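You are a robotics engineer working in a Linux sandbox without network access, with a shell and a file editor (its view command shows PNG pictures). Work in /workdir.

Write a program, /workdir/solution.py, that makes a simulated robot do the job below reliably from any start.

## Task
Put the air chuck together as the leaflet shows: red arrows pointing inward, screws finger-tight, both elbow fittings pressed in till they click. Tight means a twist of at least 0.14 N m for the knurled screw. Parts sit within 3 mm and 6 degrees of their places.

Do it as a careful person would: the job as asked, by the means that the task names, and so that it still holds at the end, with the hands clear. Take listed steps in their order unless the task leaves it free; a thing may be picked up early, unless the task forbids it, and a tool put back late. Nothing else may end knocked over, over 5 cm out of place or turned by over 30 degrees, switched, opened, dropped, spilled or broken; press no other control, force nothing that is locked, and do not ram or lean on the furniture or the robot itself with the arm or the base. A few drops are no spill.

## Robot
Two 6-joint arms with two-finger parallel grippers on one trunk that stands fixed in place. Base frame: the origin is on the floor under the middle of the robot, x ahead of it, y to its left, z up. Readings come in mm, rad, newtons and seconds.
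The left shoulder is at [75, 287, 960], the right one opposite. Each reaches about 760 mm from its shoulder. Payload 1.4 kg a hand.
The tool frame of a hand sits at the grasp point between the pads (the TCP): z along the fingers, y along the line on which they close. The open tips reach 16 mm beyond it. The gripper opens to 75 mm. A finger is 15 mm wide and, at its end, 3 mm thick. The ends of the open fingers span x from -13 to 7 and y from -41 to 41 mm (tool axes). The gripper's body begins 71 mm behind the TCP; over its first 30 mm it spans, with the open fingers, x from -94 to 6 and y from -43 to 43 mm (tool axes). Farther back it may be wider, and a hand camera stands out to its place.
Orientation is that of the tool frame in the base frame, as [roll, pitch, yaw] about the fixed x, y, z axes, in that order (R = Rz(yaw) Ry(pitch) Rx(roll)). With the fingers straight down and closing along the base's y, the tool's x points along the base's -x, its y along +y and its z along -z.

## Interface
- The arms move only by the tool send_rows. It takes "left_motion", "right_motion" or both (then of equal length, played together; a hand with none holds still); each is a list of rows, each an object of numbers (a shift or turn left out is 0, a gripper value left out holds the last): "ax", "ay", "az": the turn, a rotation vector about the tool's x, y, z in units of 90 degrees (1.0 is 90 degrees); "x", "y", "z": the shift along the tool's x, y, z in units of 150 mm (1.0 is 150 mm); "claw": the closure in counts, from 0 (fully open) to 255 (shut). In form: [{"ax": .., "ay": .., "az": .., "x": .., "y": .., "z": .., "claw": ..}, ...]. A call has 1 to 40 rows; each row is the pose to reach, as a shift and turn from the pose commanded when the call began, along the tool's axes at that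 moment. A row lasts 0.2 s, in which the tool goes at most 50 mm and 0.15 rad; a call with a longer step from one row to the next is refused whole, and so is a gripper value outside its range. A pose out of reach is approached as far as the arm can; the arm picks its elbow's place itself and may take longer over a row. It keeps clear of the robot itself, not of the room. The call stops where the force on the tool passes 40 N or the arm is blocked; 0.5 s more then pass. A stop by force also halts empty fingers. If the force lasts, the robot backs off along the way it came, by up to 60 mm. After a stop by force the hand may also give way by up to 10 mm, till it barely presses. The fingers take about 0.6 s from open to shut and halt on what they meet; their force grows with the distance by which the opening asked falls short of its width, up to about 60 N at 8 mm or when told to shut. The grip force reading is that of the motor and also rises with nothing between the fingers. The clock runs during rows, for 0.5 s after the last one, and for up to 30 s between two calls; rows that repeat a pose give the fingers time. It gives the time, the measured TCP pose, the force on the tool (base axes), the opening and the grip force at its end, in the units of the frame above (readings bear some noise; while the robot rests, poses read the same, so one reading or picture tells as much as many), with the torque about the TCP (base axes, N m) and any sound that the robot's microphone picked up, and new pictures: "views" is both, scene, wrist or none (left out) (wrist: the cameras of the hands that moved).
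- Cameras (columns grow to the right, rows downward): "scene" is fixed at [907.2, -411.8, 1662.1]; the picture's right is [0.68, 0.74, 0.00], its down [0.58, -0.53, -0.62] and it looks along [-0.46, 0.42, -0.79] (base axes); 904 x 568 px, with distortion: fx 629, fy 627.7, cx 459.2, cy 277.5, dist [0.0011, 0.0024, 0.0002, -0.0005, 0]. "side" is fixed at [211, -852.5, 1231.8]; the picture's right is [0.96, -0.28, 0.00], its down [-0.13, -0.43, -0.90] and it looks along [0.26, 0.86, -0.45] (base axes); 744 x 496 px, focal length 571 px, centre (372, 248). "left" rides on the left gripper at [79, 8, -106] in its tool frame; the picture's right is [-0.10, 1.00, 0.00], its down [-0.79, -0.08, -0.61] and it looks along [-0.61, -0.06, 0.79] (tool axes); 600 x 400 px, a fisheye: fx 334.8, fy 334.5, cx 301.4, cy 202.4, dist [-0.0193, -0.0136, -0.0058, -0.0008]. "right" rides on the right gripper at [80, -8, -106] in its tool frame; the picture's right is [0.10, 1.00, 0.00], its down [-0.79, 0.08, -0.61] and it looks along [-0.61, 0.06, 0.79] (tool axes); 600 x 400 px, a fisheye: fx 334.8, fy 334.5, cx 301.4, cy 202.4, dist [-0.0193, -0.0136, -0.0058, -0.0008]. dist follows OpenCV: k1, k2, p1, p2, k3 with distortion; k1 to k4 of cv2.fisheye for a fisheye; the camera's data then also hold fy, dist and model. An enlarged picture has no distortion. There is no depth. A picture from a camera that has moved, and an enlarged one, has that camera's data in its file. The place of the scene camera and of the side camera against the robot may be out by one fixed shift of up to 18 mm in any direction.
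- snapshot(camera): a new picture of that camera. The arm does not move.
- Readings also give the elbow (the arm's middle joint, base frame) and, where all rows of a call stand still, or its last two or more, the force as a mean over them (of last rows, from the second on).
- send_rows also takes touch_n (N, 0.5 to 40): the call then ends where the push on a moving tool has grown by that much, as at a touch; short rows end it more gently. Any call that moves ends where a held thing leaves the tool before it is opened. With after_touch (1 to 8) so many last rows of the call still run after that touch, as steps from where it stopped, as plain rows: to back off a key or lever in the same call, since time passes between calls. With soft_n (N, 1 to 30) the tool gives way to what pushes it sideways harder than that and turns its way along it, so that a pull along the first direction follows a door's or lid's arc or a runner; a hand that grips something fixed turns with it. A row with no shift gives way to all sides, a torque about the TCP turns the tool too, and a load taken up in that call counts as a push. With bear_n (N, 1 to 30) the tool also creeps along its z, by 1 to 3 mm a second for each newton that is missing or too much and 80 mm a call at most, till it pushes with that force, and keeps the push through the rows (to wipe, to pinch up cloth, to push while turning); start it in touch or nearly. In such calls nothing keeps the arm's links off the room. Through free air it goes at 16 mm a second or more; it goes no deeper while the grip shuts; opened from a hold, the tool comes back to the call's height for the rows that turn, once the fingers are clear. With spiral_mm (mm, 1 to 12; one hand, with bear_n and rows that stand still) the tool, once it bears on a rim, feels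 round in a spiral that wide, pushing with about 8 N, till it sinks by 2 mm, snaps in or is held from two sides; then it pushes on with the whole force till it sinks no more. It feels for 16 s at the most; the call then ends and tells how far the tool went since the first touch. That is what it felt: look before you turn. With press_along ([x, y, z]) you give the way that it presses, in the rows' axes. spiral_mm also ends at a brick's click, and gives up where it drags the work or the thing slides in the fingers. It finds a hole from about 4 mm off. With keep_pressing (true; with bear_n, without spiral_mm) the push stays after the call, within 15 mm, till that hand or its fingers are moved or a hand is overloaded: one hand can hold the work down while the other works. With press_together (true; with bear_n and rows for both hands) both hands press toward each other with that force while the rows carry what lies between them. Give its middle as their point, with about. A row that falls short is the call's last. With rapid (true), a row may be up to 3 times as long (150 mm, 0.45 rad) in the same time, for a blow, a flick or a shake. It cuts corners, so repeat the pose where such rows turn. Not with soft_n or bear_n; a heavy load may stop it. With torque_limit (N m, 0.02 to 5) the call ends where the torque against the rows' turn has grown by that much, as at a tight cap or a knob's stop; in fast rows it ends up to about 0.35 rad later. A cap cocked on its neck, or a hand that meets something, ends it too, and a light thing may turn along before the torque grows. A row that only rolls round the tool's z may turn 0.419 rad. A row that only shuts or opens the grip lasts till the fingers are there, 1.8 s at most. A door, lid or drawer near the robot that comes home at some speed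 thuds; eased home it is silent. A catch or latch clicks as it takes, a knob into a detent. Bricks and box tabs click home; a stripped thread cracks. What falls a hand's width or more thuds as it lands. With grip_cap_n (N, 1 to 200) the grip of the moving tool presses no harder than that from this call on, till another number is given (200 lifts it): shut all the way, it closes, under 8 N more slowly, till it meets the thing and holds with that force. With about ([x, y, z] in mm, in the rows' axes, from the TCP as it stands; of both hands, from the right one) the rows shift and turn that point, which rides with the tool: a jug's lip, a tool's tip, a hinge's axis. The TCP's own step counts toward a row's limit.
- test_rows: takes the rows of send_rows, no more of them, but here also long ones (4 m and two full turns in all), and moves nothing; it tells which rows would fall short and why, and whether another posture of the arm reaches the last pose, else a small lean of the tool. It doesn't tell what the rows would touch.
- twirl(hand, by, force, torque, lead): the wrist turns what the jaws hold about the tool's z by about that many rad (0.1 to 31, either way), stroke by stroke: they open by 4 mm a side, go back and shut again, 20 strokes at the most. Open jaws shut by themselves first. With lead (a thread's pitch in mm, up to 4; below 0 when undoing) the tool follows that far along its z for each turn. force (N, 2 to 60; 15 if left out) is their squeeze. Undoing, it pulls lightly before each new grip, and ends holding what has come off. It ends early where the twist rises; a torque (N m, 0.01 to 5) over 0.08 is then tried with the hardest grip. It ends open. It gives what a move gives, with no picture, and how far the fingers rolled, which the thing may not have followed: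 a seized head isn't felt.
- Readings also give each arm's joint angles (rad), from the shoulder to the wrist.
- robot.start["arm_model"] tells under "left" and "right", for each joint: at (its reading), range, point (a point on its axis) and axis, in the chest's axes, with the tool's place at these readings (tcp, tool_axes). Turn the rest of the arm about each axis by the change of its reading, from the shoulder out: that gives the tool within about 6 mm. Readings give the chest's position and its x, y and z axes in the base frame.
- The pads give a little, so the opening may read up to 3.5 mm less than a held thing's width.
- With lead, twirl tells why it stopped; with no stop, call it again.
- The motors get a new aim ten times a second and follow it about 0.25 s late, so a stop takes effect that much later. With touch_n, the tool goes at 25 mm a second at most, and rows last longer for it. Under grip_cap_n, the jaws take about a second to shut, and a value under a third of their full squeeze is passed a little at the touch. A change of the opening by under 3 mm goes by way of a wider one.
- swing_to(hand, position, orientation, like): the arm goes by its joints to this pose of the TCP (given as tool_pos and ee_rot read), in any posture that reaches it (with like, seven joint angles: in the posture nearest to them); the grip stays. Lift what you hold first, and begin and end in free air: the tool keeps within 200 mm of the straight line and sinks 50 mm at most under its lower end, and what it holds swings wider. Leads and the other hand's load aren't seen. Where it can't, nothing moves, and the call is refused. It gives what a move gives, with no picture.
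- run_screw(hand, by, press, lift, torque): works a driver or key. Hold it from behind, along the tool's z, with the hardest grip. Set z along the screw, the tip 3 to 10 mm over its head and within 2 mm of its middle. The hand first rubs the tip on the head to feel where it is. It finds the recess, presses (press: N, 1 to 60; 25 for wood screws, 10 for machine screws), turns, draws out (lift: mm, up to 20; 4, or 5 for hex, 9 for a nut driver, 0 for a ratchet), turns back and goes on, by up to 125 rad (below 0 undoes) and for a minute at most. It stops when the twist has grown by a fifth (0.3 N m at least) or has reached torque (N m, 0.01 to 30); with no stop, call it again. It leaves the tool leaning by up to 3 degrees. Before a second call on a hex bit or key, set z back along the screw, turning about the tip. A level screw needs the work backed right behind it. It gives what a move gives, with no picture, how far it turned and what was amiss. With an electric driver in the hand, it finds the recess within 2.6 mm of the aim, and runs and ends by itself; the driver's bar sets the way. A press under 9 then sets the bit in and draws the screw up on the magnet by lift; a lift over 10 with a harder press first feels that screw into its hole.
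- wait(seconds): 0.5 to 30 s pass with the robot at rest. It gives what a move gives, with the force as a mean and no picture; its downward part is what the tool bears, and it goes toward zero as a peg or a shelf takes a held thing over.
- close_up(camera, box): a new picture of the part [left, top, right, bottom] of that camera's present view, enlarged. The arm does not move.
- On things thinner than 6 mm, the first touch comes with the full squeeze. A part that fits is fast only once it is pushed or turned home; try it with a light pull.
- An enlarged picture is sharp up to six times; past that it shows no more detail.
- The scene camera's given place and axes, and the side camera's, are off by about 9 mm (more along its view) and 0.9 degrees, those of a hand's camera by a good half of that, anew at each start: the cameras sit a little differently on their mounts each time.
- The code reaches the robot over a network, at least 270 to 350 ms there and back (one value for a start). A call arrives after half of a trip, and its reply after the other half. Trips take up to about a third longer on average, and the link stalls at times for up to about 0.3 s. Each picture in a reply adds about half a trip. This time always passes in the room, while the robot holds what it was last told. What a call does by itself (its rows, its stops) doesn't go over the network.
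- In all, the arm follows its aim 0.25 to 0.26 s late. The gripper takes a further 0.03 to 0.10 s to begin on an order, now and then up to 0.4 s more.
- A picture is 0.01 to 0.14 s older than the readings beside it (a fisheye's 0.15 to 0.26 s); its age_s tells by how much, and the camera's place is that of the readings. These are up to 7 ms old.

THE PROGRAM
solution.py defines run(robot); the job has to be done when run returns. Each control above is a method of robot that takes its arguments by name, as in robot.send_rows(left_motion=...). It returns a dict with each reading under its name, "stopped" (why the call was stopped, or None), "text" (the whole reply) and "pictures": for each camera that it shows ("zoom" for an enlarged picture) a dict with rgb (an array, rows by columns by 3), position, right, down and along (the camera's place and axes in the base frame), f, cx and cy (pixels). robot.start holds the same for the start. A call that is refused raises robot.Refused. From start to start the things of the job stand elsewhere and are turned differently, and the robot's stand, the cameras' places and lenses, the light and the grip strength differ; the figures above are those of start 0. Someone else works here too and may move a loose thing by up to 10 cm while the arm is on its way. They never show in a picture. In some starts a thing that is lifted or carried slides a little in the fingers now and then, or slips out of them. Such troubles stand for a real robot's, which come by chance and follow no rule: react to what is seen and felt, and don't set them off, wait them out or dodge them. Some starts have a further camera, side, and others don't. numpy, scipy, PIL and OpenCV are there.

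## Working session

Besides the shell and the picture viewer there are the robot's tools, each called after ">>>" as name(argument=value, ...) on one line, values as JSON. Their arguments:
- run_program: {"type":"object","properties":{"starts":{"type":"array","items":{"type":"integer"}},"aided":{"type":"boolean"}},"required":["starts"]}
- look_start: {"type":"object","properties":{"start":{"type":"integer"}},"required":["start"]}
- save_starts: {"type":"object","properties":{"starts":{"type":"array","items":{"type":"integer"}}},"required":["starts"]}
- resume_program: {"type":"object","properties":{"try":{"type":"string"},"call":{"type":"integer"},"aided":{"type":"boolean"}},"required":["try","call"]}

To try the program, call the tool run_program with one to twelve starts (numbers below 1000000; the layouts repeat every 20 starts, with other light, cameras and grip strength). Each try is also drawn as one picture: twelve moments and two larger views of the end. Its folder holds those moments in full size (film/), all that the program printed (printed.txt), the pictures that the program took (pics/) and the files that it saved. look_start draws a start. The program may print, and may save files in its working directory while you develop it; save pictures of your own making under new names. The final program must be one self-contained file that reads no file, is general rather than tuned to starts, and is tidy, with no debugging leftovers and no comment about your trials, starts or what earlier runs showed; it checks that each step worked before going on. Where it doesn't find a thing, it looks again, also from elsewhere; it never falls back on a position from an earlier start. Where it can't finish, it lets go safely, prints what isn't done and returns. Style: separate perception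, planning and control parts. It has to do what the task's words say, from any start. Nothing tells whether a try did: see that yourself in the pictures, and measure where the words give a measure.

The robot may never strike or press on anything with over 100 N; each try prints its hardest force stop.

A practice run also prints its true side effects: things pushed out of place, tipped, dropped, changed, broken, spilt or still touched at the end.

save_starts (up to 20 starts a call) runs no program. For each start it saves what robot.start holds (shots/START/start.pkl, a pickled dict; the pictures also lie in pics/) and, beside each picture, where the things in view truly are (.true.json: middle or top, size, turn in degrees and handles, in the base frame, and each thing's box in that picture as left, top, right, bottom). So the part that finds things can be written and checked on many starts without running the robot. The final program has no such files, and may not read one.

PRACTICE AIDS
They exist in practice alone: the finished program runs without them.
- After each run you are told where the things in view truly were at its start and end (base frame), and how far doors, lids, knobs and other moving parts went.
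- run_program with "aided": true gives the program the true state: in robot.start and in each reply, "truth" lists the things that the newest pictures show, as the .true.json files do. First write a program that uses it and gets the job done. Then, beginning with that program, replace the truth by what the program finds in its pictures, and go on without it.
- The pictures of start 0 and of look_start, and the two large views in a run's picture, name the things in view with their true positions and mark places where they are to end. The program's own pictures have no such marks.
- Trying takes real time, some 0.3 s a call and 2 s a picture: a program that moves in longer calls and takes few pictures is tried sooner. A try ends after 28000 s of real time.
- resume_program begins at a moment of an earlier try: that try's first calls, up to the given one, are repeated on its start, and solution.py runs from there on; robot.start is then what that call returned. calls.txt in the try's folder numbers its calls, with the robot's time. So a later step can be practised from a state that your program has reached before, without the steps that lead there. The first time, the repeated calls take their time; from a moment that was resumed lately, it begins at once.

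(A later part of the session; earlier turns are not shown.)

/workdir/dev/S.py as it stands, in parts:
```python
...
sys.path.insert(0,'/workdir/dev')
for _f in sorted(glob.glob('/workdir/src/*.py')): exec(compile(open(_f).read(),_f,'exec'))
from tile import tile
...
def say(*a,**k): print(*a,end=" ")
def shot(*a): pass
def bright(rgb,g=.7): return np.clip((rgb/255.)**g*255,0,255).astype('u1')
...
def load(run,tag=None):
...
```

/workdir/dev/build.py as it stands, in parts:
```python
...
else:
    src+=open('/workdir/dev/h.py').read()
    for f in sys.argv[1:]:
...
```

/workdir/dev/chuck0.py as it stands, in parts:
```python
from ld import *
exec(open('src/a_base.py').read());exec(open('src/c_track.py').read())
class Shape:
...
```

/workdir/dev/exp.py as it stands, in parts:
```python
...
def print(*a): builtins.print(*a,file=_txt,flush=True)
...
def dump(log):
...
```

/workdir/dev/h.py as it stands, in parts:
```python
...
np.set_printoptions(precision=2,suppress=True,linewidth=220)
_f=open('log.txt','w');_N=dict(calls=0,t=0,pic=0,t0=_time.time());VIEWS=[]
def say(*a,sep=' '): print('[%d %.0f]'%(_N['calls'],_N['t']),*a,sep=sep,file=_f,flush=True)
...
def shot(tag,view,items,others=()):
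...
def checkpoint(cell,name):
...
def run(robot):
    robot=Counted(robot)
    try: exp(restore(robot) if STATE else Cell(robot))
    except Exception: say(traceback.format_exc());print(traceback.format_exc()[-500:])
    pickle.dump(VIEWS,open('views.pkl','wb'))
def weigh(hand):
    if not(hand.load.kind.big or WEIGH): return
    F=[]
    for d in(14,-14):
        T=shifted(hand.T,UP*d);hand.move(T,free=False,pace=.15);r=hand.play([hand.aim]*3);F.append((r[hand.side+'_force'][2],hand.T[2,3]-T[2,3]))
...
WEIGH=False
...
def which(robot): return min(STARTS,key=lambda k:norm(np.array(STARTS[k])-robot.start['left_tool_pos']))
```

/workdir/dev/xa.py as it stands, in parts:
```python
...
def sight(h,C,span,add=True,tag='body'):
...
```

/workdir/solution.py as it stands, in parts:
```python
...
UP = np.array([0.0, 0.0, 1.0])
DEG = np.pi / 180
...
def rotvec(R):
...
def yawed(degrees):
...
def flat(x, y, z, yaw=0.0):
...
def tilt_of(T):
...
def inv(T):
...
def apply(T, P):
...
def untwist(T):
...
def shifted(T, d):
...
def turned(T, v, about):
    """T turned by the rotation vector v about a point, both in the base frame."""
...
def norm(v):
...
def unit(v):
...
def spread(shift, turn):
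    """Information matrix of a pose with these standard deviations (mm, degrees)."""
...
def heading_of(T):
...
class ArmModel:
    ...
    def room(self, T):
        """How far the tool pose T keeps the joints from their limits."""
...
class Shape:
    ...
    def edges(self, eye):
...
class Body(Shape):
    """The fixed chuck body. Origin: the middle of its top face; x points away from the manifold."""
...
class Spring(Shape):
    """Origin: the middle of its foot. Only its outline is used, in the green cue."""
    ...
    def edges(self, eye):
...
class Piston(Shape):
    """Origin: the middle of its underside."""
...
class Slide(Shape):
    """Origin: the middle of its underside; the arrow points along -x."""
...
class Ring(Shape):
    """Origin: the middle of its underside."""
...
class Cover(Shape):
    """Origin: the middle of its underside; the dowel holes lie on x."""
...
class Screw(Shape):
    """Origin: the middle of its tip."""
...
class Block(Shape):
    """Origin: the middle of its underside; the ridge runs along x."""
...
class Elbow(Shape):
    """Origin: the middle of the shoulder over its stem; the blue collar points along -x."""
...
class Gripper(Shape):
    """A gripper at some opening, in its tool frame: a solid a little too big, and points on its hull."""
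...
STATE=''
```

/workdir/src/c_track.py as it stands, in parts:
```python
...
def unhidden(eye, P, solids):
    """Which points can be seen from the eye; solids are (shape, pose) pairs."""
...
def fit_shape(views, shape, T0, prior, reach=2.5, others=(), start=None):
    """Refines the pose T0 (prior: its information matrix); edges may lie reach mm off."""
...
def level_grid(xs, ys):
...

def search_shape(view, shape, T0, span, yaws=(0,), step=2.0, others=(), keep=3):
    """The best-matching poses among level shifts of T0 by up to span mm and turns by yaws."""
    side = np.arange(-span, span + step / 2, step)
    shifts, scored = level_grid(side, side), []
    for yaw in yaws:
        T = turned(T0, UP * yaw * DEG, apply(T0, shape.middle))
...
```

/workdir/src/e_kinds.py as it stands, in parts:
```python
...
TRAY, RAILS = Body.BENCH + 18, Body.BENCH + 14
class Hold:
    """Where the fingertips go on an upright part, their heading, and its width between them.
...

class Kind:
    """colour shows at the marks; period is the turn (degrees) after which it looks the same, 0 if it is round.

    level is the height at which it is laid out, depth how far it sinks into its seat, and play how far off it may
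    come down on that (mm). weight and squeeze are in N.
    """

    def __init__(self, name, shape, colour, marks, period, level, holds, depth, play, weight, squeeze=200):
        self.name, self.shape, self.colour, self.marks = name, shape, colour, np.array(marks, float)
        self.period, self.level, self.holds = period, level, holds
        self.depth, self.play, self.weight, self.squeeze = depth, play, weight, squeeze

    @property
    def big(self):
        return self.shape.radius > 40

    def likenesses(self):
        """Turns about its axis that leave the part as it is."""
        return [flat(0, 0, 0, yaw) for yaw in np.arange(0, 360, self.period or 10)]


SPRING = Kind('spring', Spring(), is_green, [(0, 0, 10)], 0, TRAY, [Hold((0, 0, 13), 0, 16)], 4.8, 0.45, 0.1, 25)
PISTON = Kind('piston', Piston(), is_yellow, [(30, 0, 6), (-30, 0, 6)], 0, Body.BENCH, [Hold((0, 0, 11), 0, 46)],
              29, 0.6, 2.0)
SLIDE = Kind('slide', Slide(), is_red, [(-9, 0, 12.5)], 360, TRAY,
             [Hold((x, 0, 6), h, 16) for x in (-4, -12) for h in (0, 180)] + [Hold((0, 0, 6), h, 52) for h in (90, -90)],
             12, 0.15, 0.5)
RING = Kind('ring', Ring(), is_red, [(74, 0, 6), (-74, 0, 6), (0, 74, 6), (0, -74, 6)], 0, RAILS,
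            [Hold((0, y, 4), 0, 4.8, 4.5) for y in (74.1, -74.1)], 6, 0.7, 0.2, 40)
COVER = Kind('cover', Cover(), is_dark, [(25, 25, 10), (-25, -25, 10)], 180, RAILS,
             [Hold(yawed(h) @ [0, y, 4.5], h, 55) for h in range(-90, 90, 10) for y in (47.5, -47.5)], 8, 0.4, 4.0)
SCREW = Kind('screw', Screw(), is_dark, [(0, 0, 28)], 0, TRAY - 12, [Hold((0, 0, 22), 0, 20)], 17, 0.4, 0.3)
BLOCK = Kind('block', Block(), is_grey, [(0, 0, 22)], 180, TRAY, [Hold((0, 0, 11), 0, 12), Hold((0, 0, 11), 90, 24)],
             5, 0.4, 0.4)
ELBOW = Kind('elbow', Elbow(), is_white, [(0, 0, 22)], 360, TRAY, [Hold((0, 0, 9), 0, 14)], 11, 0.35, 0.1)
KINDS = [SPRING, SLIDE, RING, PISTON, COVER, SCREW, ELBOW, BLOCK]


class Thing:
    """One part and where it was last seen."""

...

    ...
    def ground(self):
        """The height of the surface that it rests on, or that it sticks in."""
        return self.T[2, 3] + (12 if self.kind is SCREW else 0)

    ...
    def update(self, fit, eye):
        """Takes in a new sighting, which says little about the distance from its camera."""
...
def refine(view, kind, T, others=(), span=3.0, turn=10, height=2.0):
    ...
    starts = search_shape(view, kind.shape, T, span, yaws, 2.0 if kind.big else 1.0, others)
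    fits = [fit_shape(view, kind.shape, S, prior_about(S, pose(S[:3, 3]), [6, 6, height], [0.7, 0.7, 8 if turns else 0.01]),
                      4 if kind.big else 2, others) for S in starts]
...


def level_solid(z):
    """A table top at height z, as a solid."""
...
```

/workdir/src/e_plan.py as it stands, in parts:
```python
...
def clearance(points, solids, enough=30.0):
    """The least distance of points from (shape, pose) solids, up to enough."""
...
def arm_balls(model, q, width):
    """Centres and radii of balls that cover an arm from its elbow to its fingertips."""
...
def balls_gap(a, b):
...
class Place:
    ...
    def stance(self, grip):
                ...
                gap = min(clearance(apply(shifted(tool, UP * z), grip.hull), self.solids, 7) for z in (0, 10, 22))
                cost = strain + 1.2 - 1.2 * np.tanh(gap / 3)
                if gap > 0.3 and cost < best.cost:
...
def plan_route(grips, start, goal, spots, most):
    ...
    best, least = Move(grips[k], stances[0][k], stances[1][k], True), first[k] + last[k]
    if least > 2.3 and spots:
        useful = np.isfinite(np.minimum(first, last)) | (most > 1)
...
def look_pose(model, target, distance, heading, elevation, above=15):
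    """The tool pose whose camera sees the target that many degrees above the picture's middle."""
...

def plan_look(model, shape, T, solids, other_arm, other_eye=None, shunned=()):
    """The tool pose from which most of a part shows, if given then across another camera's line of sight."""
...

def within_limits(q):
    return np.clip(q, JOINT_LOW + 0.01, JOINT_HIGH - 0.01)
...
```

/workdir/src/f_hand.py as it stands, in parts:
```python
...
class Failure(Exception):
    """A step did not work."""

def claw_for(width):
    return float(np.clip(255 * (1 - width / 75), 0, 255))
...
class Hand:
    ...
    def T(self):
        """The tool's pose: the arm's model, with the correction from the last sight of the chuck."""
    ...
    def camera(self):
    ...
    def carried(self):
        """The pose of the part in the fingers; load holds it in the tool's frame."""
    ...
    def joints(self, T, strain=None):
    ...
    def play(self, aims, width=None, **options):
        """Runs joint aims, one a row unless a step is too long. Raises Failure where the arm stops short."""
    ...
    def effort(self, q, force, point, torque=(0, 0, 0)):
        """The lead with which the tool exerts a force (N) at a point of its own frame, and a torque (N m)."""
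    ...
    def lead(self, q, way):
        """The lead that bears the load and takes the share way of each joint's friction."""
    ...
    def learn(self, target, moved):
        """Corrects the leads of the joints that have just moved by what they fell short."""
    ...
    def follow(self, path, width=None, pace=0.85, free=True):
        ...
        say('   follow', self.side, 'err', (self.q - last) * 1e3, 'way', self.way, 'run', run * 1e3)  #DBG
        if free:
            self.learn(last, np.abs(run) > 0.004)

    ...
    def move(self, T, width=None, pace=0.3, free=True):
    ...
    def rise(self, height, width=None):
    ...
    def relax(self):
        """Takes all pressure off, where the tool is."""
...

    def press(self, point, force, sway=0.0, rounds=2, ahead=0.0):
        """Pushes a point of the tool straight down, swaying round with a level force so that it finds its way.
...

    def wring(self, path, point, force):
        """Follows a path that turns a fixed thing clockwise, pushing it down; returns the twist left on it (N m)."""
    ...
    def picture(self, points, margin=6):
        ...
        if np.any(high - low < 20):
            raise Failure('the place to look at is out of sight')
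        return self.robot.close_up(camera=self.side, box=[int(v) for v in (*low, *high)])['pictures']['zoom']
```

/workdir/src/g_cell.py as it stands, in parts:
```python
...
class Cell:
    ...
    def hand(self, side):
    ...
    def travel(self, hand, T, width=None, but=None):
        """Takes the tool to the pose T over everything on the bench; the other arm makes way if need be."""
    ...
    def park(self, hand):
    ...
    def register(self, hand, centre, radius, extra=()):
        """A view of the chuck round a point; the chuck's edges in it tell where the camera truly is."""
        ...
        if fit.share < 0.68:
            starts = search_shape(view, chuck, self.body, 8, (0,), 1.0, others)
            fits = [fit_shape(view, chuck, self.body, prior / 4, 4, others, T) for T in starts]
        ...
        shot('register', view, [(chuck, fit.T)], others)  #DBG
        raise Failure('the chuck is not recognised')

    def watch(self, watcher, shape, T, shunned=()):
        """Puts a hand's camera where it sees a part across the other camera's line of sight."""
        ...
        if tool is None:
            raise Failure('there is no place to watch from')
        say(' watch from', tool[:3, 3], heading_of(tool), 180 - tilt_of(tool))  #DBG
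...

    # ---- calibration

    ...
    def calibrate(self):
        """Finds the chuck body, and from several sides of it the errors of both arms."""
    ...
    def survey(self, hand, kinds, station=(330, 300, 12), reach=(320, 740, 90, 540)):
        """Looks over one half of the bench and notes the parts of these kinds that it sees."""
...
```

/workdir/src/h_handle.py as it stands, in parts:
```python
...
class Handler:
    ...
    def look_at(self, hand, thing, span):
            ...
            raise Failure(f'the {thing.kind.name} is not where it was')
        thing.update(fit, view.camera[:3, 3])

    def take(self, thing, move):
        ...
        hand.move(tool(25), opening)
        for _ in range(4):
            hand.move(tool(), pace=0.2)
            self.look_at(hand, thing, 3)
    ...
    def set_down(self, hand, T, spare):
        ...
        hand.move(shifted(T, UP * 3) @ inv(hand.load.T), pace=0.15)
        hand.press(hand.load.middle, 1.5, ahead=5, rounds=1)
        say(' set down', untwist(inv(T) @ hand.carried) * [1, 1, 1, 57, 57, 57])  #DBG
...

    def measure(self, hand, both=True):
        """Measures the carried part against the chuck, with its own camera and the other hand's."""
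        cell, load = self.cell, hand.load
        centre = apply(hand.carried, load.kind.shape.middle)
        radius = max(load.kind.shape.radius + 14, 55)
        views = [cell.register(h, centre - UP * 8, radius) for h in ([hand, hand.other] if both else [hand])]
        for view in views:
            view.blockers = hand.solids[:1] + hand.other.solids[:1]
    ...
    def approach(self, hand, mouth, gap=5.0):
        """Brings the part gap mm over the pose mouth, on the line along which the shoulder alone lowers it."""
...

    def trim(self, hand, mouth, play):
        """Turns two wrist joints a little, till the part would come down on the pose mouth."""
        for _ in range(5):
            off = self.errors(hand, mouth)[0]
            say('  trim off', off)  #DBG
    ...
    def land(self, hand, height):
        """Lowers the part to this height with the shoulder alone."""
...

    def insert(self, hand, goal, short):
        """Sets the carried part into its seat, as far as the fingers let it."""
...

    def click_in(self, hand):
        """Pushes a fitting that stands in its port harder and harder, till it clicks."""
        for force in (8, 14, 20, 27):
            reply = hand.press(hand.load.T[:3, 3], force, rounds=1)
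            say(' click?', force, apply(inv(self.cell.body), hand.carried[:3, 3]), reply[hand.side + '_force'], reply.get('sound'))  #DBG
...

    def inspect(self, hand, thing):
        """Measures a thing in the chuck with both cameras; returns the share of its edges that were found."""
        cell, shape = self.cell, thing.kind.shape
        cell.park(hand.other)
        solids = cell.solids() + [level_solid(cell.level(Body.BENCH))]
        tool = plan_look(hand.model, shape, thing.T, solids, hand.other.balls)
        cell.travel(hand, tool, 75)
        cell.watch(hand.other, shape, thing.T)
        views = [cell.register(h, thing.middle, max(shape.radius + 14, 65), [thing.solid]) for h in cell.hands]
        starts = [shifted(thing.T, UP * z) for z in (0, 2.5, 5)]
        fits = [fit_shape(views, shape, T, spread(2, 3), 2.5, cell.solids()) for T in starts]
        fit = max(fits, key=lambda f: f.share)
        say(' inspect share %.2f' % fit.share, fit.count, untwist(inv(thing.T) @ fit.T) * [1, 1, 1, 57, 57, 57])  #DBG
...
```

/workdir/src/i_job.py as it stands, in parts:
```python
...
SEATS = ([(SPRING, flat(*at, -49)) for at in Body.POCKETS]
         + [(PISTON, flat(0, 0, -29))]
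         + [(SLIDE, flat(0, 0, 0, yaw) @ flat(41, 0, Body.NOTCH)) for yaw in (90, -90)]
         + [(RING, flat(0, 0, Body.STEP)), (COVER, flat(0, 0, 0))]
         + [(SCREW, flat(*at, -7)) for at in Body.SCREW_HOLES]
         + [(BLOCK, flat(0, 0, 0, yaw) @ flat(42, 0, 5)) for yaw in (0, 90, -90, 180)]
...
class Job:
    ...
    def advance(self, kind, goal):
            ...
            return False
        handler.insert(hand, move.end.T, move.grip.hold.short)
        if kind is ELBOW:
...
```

View /workdir/dev/t.png

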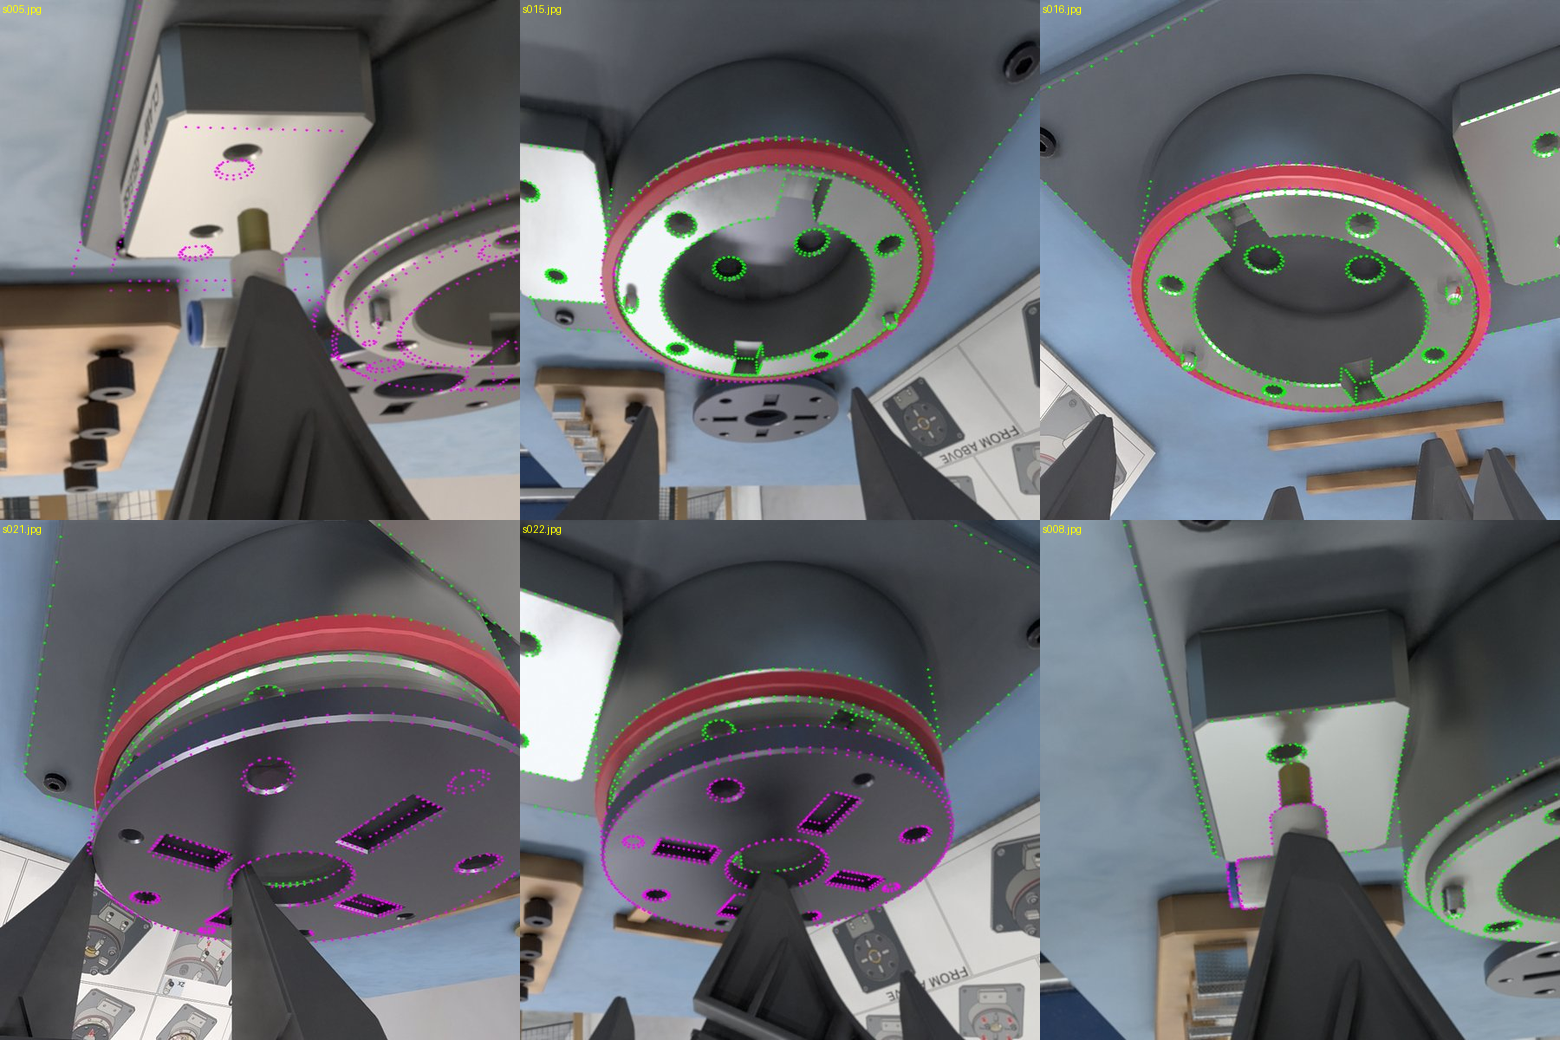

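```bash
cd /workdir && sed -n '/gripped 45/,/ landed/p' runs/014_start0/log.txt | grep "follow\|register" | sed -E 's/ +/ /g; s/way.*run/run/' | cut -c1-150; grep -A3 "^\[36 .*$" runs/014_start5/log.txt | tail -4 | cut -c1-200;  grep "body left\|tips left" runs/014_start5/log.txt | cut -c1-120; grep -A2 "watch from" runs/014_start5/log.txt | cut -c1-200
```

```text
[168 468] follow left err [ 3.36 28.01 15.41 -1.1 3.31 0.91] run [ 1.02 -65.61 -21.22 84.65 -0.73 0.42]
[169 470] follow left err [ 0.54 25.95 10.78 -1.2 -0.72 0.12] run [ 1.42 -27.07 -10.73 37.91 0.94 0.01]
[171 474] follow left err [ 1.07 -8.96 -2.43 6.14 4.74 -0.05] run [ 0.18 28.75 8.49 -36.38 0.48 -0. ]
[173 483] follow left err [ 2.53 15.37 -3.8 25.71 -11.02 1.14] run [ -0. 163.27 49.94 -71.67 -0. -0. ]
[174 487] follow right err [ 3.73 7.37 -2.09 3.3 0.13 -1.8 ] run [-147.56 -32. 163.72 -112.08 -361.23 -132.7 ]
[175 487] register left share 0.80 495 corr [-0.01 0.99 -1.17] [-0.04 0.15 -0.11]
[176 487] register right share 0.88 425 corr [0.07 1.15 3.92] [ 0.3 -0.33 -0.17]
[177 492] follow left err [ 1.18 8.9 19.83 -13.35 -0.14 3.19] run [ 0.76 -11.72 -24.52 35.25 0.02 0.05]
[178 494] follow left err [-2.23 10.54 1.83 3.13 -4.35 0.05] run [ -21.4 71.02 -148.02 80.7 -31.15 6.66]
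[179 496] follow left err [-0.58 9.16 7.84 1.43 -1.49 0.08] run [ 0.02 -11.52 -37.67 49.34 0.01 0.05]
[180 499] follow left err [-0.6 11.93 4.52 -2.19 -2.67 4.03] run [ -0. 0.02 28.6 -53.89 -0. -0.19]
[181 501] follow left err [ 1.98 8.92 14.65 -7.49 -0.11 1.7 ] run [ 0.02 -12.8 -40.85 53.72 0.02 0.23]
[182 503] follow left err [-0.27 9.57 12.68 -8.69 -2.39 4.15] run [ 1.83 -8.04 20.99 -44.03 2.75 -5.99]
[183 503] register left share 0.86 537 corr [ 0.01 -0.07 -0.31] [ 0.02 -0.05 0.02]
[184 503] register right share 0.90 504 corr [-0.12 -0.14 -0.14] [0.03 0.04 0.01]
[36 110]
calibrated
[557.45   6.98 803.72   0.01]
[-3.96 -6.07  6.93 42.49 50.07 61.39  0.    0.1   1.06  6.23  6.15  3.    2.41  1.53  0.34 -0.92  1.19  0.58  0.08 -2.77 -6.03 -1.31 -0.97  4.23]
[4 9] tips left 75 0.9630101391294771 [-5.77 -0.58  3.34  0.43 -0.45 -0.2 ]
[6 14] tips left 25 0.924552392459946 [-5.8  -0.6   3.25  0.34 -0.36 -0.26]
[8 19] body left share 0.79 1048 off [  0.44 -14.31   1.38  -2.22  -0.72  -3.92]
[10 27] body left share 0.76 871 off [ 4.71  1.46  1.91 -0.79 -2.36  0.67]
[12 34] body left share 0.80 879 off [-0.43  0.46 -0.02  0.05  0.3   0.05]
[14 41] body left share 0.75 786 off [-0.36 -0.36  0.74 -0.09 -0.04  0.06]
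[16 47] body left share 0.80 959 off [ 0.03 -0.44  0.14 -0.14 -0.   -0.08]
[18 53] body left share 0.81 834 off [ 0.36 -1.29  0.25 -0.13 -0.05 -0.04]
[48 170]  watch from [398.12 191.22 905.31] -75.0 49.29999999999998
[49 176]    follow left err [ 0.34  3.   -0.02 -2.83  0.12  1.85] way [ 1.  1.  1. -1. -1. -1.] run [   49.36   166.18   166.5   -476.95  -806.32 -1117.98]
[50 176]   register right share 0.81 480 corr [-0.4  -1.15 -1.7 ] [-0.22  0.22 -0.11]
```

View /workdir/runs/014_start0/film.png

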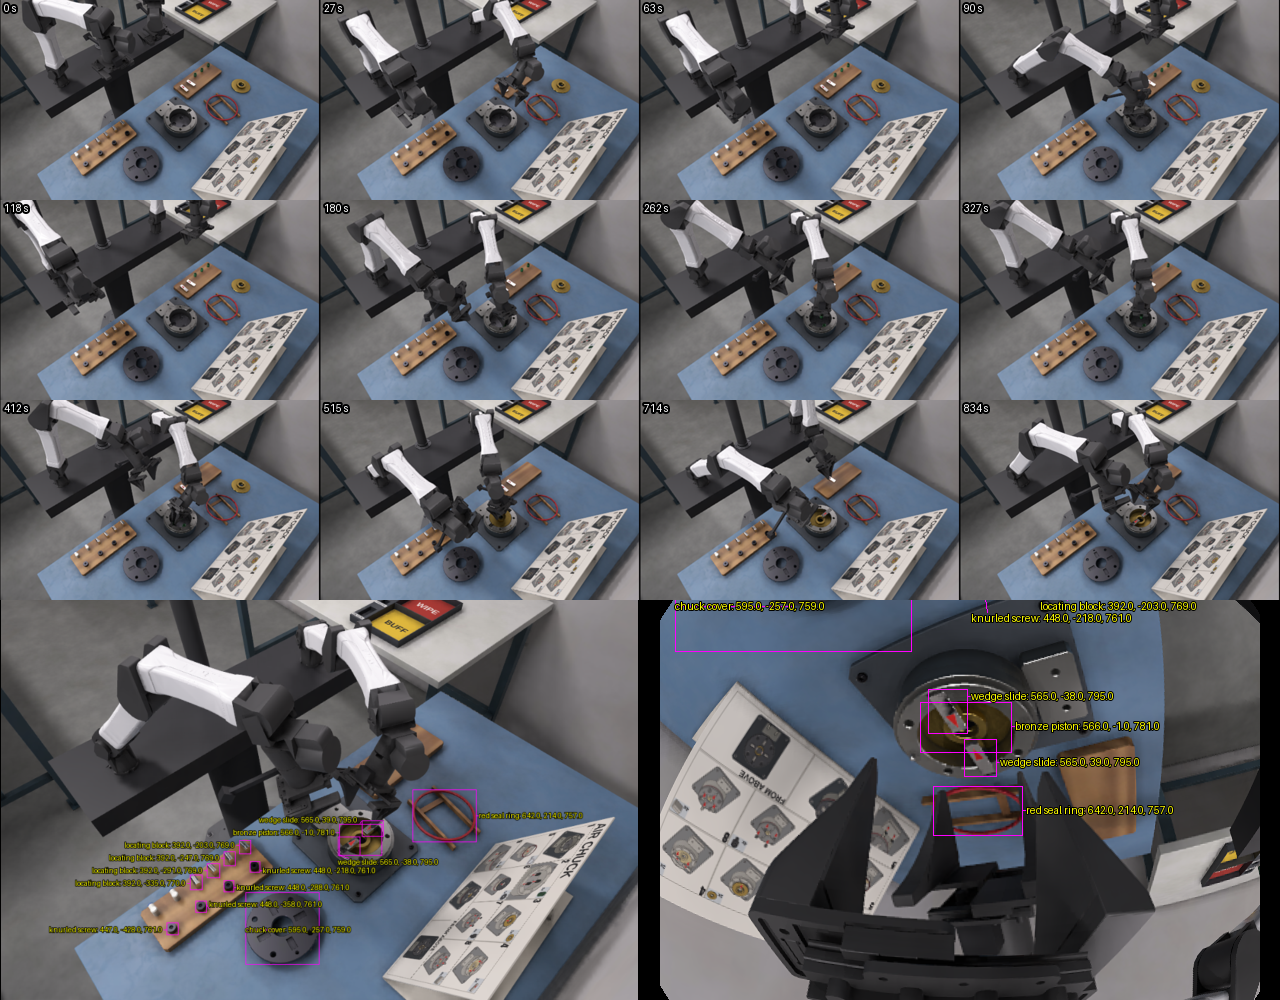

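```bash
cd /workdir
python - <<'E'
def sub(f,*pairs):
    s=open('/workdir/src/'+f).read()
    for a,b in zip(pairs[::2],pairs[1::2]):
        assert s.count(a)==1,(f,a,s.count(a))
        s=s.replace(a,b)
    open('/workdir/src/'+f,'w').write(s)
def cut(f,a,b,new):
    s=open('/workdir/src/'+f).read();i=s.index(a);j=s.index(b,i+1) if b else len(s);open('/workdir/src/'+f,'w').write(s[:i]+new+s[j:])
import inspect
open('/workdir/dev/ed.py','w').write('''def sub(f,*pairs):
    s=open('/workdir/src/'+f).read()
    for a,b in zip(pairs[::2],pairs[1::2]):
        assert s.count(a)==1,(f,a,s.count(a))
        s=s.replace(a,b)
    open('/workdir/src/'+f,'w').write(s)
def cut(f,a,b,new):
    s=open('/workdir/src/'+f).read();i=s.index(a);j=s.index(b,i+1) if b else len(s);open('/workdir/src/'+f,'w').write(s[:i]+new+s[j:])
''')
sub('c_track.py','''def search_shape(view, shape, T0, span, yaws=(0,), step=2.0, others=(), keep=3):
    """The best-matching poses among level shifts of T0 by up to span mm and turns by yaws."""
    side = np.arange(-span, span + step / 2, step)
    shifts, scored = level_grid(side, side), []
''','''def search_shape(view, shape, T0, span, yaws=(0,), step=2.0, others=(), keep=3, level=True):
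    """The best poses among turns of T0 by yaws and shifts by up to span mm, level or else across the view."""
    side = np.arange(-span, span + step / 2, step)
    shifts, scored = level_grid(side, side) @ (np.eye(3) if level else view.camera[:3, :3].T), []
''')
cut('e_kinds.py','class Kind:','class Thing','''class Kind:
    """A kind of part.

    colour shows at the marks. period is the turn (degrees) after which it is the same, 0 if it is round; decoy is a
    turn after which it looks nearly the same. level is the height at which it is laid out. depth is how far it sinks
    into its seat, and of that it takes force or turning for the last proud mm. weight and squeeze are in N.
    """

    def __init__(self, name, shape, colour, marks, holds, level, depth, weight, period=0, decoy=0, proud=0, squeeze=200):
        self.name, self.shape, self.colour, self.marks = name, shape, colour, np.array(marks, float)
        self.holds, self.level, self.depth, self.weight = holds, level, depth, weight
        self.period, self.decoy, self.proud, self.squeeze = period, decoy, proud, squeeze

    @property
    def big(self):
        return self.shape.radius > 40

    def likenesses(self):
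        """Turns about its axis that leave the part as it is."""
        return [flat(0, 0, 0, yaw) for yaw in np.arange(0, 360, self.period or 10)]


SPRING = Kind('spring', Spring(), is_green, [(0, 0, 10)], [Hold((0, 0, 13), 0, 16)], TRAY, 4.8, 0.1, squeeze=25)
PISTON = Kind('piston', Piston(), is_yellow, [(30, 0, 6), (-30, 0, 6)], [Hold((0, 0, 10.5), 0, 46)], Body.BENCH, 29, 3.4)
SLIDE = Kind('slide', Slide(), is_red, [(-9, 0, 12.5)],
             [Hold((x, 0, 6), h, 16) for x in (-4, -12) for h in (0, 180)] + [Hold((0, 0, 6), h, 52) for h in (90, -90)],
             TRAY, 12, 0.5, period=360, decoy=180)
RING = Kind('ring', Ring(), is_red, [(74, 0, 6), (-74, 0, 6), (0, 74, 6), (0, -74, 6)],
            [Hold((0, y, 1.5), 0, 4.8, short=5.5) for y in (74.1, -74.1)], RAILS, 6, 0.2, squeeze=40)
COVER = Kind('cover', Cover(), is_dark, [(25, 25, 10), (-25, -25, 10)],
             [Hold(yawed(h) @ [0, y, 4.5], h, 55) for h in range(-90, 90, 10) for y in (47.5, -47.5)],
             RAILS, 8, 4.3, period=180, decoy=90)
SCREW = Kind('screw', Screw(), is_dark, [(0, 0, 28)], [Hold((0, 0, 22), 0, 20)], TRAY - 12, 17, 0.3, proud=7)
BLOCK = Kind('block', Block(), is_grey, [(0, 0, 22)], [Hold((0, 0, 11), 0, 12), Hold((0, 0, 11), 90, 24)],
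             TRAY, 5, 0.4, period=180)
ELBOW = Kind('elbow', Elbow(), is_white, [(0, 0, 22)], [Hold((0, 0, 9), 0, 14)], TRAY, 11, 0.1, period=360, proud=5)
KINDS = [SPRING, SLIDE, RING, PISTON, COVER, SCREW, ELBOW, BLOCK]


''')
sub('e_kinds.py','''        return self.T[2, 3] + (12 if self.kind is SCREW else 0)''','''        return self.T[2, 3] + {SCREW: 12, RING: -3}.get(self.kind, 0)''',
'''    fits = [fit_shape(view''','''    if kind.decoy and turn:
        starts += [turned(S, S[:3, 2] * kind.decoy * DEG, S[:3, 3]) for S in starts]
    fits = [fit_shape(view''')
sub('e_plan.py','cost = strain + 1.2 - 1.2 * np.tanh(gap / 3)','cost = strain + 2 - 2 * np.tanh(gap / 3)','if least > 2.3 and spots','if least > 2.1 and spots')
cut('e_plan.py','def plan_look','def within_limits','''def share_shown(eye, shape, T, solids):
    """How much of a part's near side can be seen from the eye."""
    P = shape.edges(apply(inv(T), eye))[0]
    P = apply(T, P[::1 + len(P) // 80])
    own = unhidden(eye, P, [(shape, T)])
    return unhidden(eye, P[own], solids).sum() / max(own.sum(), 1)


def plan_look(model, shape, T, solids, other_arm, other_eye=None, shunned=()):
    """The tool pose from which most of a part shows, if given then across another camera's line of sight."""
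    target, best = apply(T, shape.middle), (0, None)
    hull = Gripper(75).hull(model.mount)[::3]
    for distance in (210, 260, 320):
        for heading in range(-105, 106, 15):
            for elevation in (23, 33, 43, 53, 63, 73):
                tool = look_pose(model, target, distance, heading, elevation)
                eye = (tool @ model.mount)[:3, 3]
                merit = (260 / distance) ** 0.4 * (1 + elevation / 150)
                if other_eye is not None:
                    merit *= norm(np.cross(unit(eye - target), unit(other_eye - target)))
                if merit < best[0] or model.room(tool) < 0.08 or any(norm(eye - e) < 70 for e in shunned):
                    continue
                balls = arm_balls(model, model.joints(tool), 75)
                if balls_gap(balls, other_arm) > 20 and clearance(apply(tool, hull), solids) > 25:
                    merit *= share_shown(eye, shape, T, [*solids, (Gripper(75), tool)])
                    best = max(best, (merit, tool), key=lambda b: b[0])
    return best[1]


''')
cut('f_hand.py','    def press(','    def wring','''    def press(self, point, force, sway=0.0, shift=np.zeros(3)):
        """Pushes a point of the tool straight down, swaying round with a level force so that it finds its way.

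        The aim also moves on by shift. Ends still pushing.
        """
        q, aims = self.q, []
        step = self.joints(shifted(self.T, shift)) - self.joints(self.T)
        self.way = np.tanh(step / 0.004)
        self.way[1] = 1
        ramp = int(max(3, norm(shift) / 3, force / 2.5))
        for k in range(1, ramp + (13 if sway else 3)):
            u, level = min(k / ramp, 1), sway * np.clip((k - ramp + 1) / 3, 0, 1) * (k < ramp + 11)
            F = np.array([level * np.cos(k * np.pi / 4), level * np.sin(k * np.pi / 4), -force * u])
            at = q + step * u
            aims.append(at + self.lead(at, self.way) + self.effort(at, F, point, UP * level * 0.06 * (-1) ** (k // 2)))
        return self.play(aims)

''')
sub('f_hand.py',"""        if free:
            self.learn(last""","""        TRACE.append(dict(side=self.side, q=self.q, target=last, aim=aims[-1], way=self.way, run=run, free=free, pace=pace, load=self.load and self.load.kind.name, lead=self.lead(last, self.way) - self.leads.mean(0) - self.way * (self.leads[1] - self.leads[0]) / 2))  #DBG
        if free:
            self.learn(last""")
sub('g_cell.py',"starts = search_shape(view, chuck, self.body, 8, (0,), 1.0, others)","starts = search_shape(view, chuck, self.body, 10, (0,), 1.0, others, level=False)")
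cut('g_cell.py','    def watch(','    # ---- calibration','''    def watch(self, watcher, shape, T, across=None, shunned=()):
        """Puts a hand's camera where it sees a part, if given then across the line of sight from another eye."""
        solids = self.solids() + watcher.other.solids[:1] + [level_solid(self.level(TRAY))]
        tool = plan_look(watcher.model, shape, T, solids, watcher.other.balls, across, shunned)
        if tool is None:
            raise Failure('there is no place to watch from')
        say(' watch from', tool[:3, 3], heading_of(tool), 180 - tilt_of(tool))  #DBG
        self.travel(watcher, tool, 75)

    def sights(self, hand, thing):
        """Two views of a thing in the chuck: from where the cameras are if they see it, or else from new places."""
        shape, views, eyes = thing.kind.shape, [], []
        for tries, looker in enumerate([hand, hand.other, hand, hand, hand.other, hand]):
            try:
                if tries > 1:
                    self.park(looker.other)
                    self.watch(looker, shape, thing.T, views[0].camera[:3, 3] if views else None, eyes)
                eye, seen = looker.camera[:3, 3], apply(inv(looker.camera), thing.middle)
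                hiding = self.solids(thing) + hand.solids + hand.other.solids
                if tries > 1 or (norm(seen[:2]) < 0.55 * seen[2] < 190 and share_shown(eye, shape, thing.T, hiding) > 0.6):
                    eyes.append(eye)
                    views.append(self.register(looker, thing.middle, max(shape.radius + 14, 65), [thing.solid]))
            except NotSeen:
                continue
            if len(views) == 2:
                break
        return views

''')
sub('g_cell.py',"raise Failure('there is no place to watch from')","raise NotSeen('there is no place to watch from')","raise Failure('the chuck is not recognised')","raise NotSeen('the chuck is not recognised')")
sub('f_hand.py','''def claw_for''','''class NotSeen(Failure):
    """A look gave nothing to go by."""


def claw_for''',"raise Failure('the place to look at is out of sight')","raise NotSeen('the place to look at is out of sight')")
sub('h_handle.py','''        thing.update(fit, view.camera[:3, 3])
''','''        turn = norm(rotvec(fit.T @ inv(thing.T))) / DEG
        thing.update(fit, view.camera[:3, 3])
        if turn > 20:
            raise Failure(f'the {thing.kind.name} lies turned')
''',"hand.press(hand.load.middle, 1.5, ahead=5, rounds=1)","hand.press(hand.load.middle, 1.2, shift=-3 * UP)",
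"hand.press(hand.load.T[:3, 3], force, rounds=1)","hand.press(hand.load.T[:3, 3], force)",
'''    def measure(self, hand, both=True):
        """Measures the carried part against the chuck, with its own camera and the other hand's."""
''','''    def both_views(self, hand, centre, radius):
        """Views of the carried part by its own camera and, if it finds the chuck from somewhere, by the other."""
        cell, watcher, eyes = self.cell, hand.other, []
        views = [cell.register(hand, centre, radius)]
        for tries in range(3):
            try:
                if tries:
                    cell.watch(watcher, hand.load.kind.shape, hand.carried, hand.camera[:3, 3], eyes)
                eyes.append(watcher.camera[:3, 3])
                return views + [cell.register(watcher, centre, radius)]
            except NotSeen:
                continue
        return views

    def measure(self, hand):
        """Measures the carried part against the chuck."""
''',"""        views = [cell.register(h, centre - UP * 8, radius) for h in ([hand, hand.other] if both else [hand])]
""","""        views = self.both_views(hand, centre - UP * 8, radius)
""")
cut('h_handle.py','    def insert(','    def click_in','''    def enter(self, hand, mouth):
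        """Sways the part on the rim of its seat; returns whether it has sunk in."""
        for sway in (0.4, 1.0, 1.8):
            off = (mouth - hand.carried)[:3, 3]
            hand.press(hand.load.T[:3, 3], 1.8, sway, [*off[:2], min(off[2], 0)])
            say(' swayed', apply(inv(mouth), hand.carried[:3, 3]), rotvec(inv(mouth) @ hand.carried) / DEG)  #DBG
            if hand.carried[2, 3] < mouth[2, 3] - 2.2:
                return True
        return False

    def bed(self, hand, goal):
        """Pushes a part that has entered its seat down to the pose goal; returns whether it is there."""
        for force in (1.5, 2.5, 4.0):
            off = (goal - hand.carried)[:3, 3]
            hand.press(hand.load.T[:3, 3], force, 0.3 * force, [*off[:2], min(off[2], 0)])
            off = (goal - hand.carried)[:3, 3]
            say(' bedded', apply(inv(goal), hand.carried[:3, 3]), rotvec(inv(goal) @ hand.carried) / DEG)  #DBG
            if off[2] > -1.5 and (norm(off[:2]) < 1.2 or hand.load.kind is not SLIDE):
                break
        return off[2] > -2

    def insert(self, hand, goal, hold):
        """Sets the carried part into its seat, as far as the fingers let it go without force."""
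        cell, kind = self.cell, hand.load.kind
        if hold.short:
            far = apply(goal, -hold.point * [1, 1, 0])
            goal = turned(goal, np.cross(unit(goal[:3, 3] - far), UP) * hold.short / (2 * norm(hold.point[:2])), far)
        mouth = shifted(goal, UP * kind.depth)
        rim = cell.level(0) if kind is SPRING else mouth[2, 3]
        over = shifted(mouth, UP * (rim - mouth[2, 3] + 16))
        cell.travel(hand, over @ inv(hand.load.T))
        cell.watch(hand.other, kind.shape, hand.carried, hand.camera[:3, 3])
        for attempt in range(6):
            self.measure(hand)
            self.approach(hand, mouth)
            if kind is SPRING:
                cell.register(hand, apply(hand.carried, (0, 0, 45)), 70)
            else:
                self.measure(hand)
            self.trim(hand, mouth)
            self.land(hand, mouth[2, 3] - 1.5)
            say(' landed', apply(inv(mouth), hand.carried[:3, 3]), rotvec(inv(goal) @ hand.carried) / DEG)  #DBG
            done = self.enter(hand, mouth) and self.bed(hand, shifted(goal, UP * kind.proud))
            hand.relax()
            if done:
                return
            hand.rise(over[2, 3] - hand.carried[2, 3])
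        raise Failure(f'the {kind.name} does not go in')

''')
sub('h_handle.py',"def trim(self, hand, mouth, play):","def trim(self, hand, mouth, play=0.7):","for _ in range(5):\n            off = self.errors","for _ in range(4):\n            off = self.errors")
cut('h_handle.py','    def inspect(',None,'''    def inspect(self, hand, thing):
        """Measures a thing in the chuck from two sides."""
        cell, shape = self.cell, thing.kind.shape
        views = cell.sights(hand, thing)
        starts = [shifted(thing.T, UP * z) for z in (0, 2.5, 5)]
        fits = [fit_shape(views, shape, T, spread(2, 3), 2.5, cell.solids(thing)) for T in starts]
        fit = max(fits, key=lambda f: f.share)
        say(' inspect share %.2f' % fit.share, fit.count, untwist(inv(thing.T) @ fit.T) * [1, 1, 1, 57, 57, 57])  #DBG
        for view in views:  #DBG
            shot('inspect', view, [(shape, fit.T), view.chuck], cell.solids()[1:])  #DBG
        return fit
''')
sub('i_job.py',"move.end.T, move.grip.hold.short)","move.end.T, move.grip.hold)","flat(41, 0, Body.NOTCH)","flat(41.2, 0, Body.NOTCH)")
s=open('/workdir/dev/h.py').read()
s=s.replace("VIEWS=[]","VIEWS=[];TRACE=[]").replace("    pickle.dump(VIEWS","    pickle.dump(TRACE,open('trace.pkl','wb'));pickle.dump(VIEWS").replace("print(traceback.format_exc()[-500:])","print(traceback.format_exc().splitlines()[-1])").replace("    if not(hand.load.kind.big or WEIGH): return","    if not WEIGH: return")
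open('/workdir/dev/h.py','w').write(s)
E
sed -i 's/^def shot(\*a): pass/def shot(*a): pass\nTRACE=[]/' dev/S.py
cat > dev/x6.py <<'E'
def exp(cell):
    k=which(cell.left.robot)
    if not STATE:
        cell.calibrate();cell.survey(cell.left,KINDS[:4]);cell.survey(cell.right,KINDS[4:]);checkpoint(cell,'survey')
    J=Job(cell)
    for i in [[1,3,4,5],[6,7,8,11],[16,17,7,12,13,14,15]][k%3]:
        if i==3: J.fit(*SEATS[0]);J.fit(*SEATS[2])
        say('=== SEAT',i);J.fit(*SEATS[i]);checkpoint(cell,'done%d'%i)
E
python dev/build.py dev/x6.py; python -m pyflakes solution.py 2>/dev/null | head
```

```text
2083 lines
```

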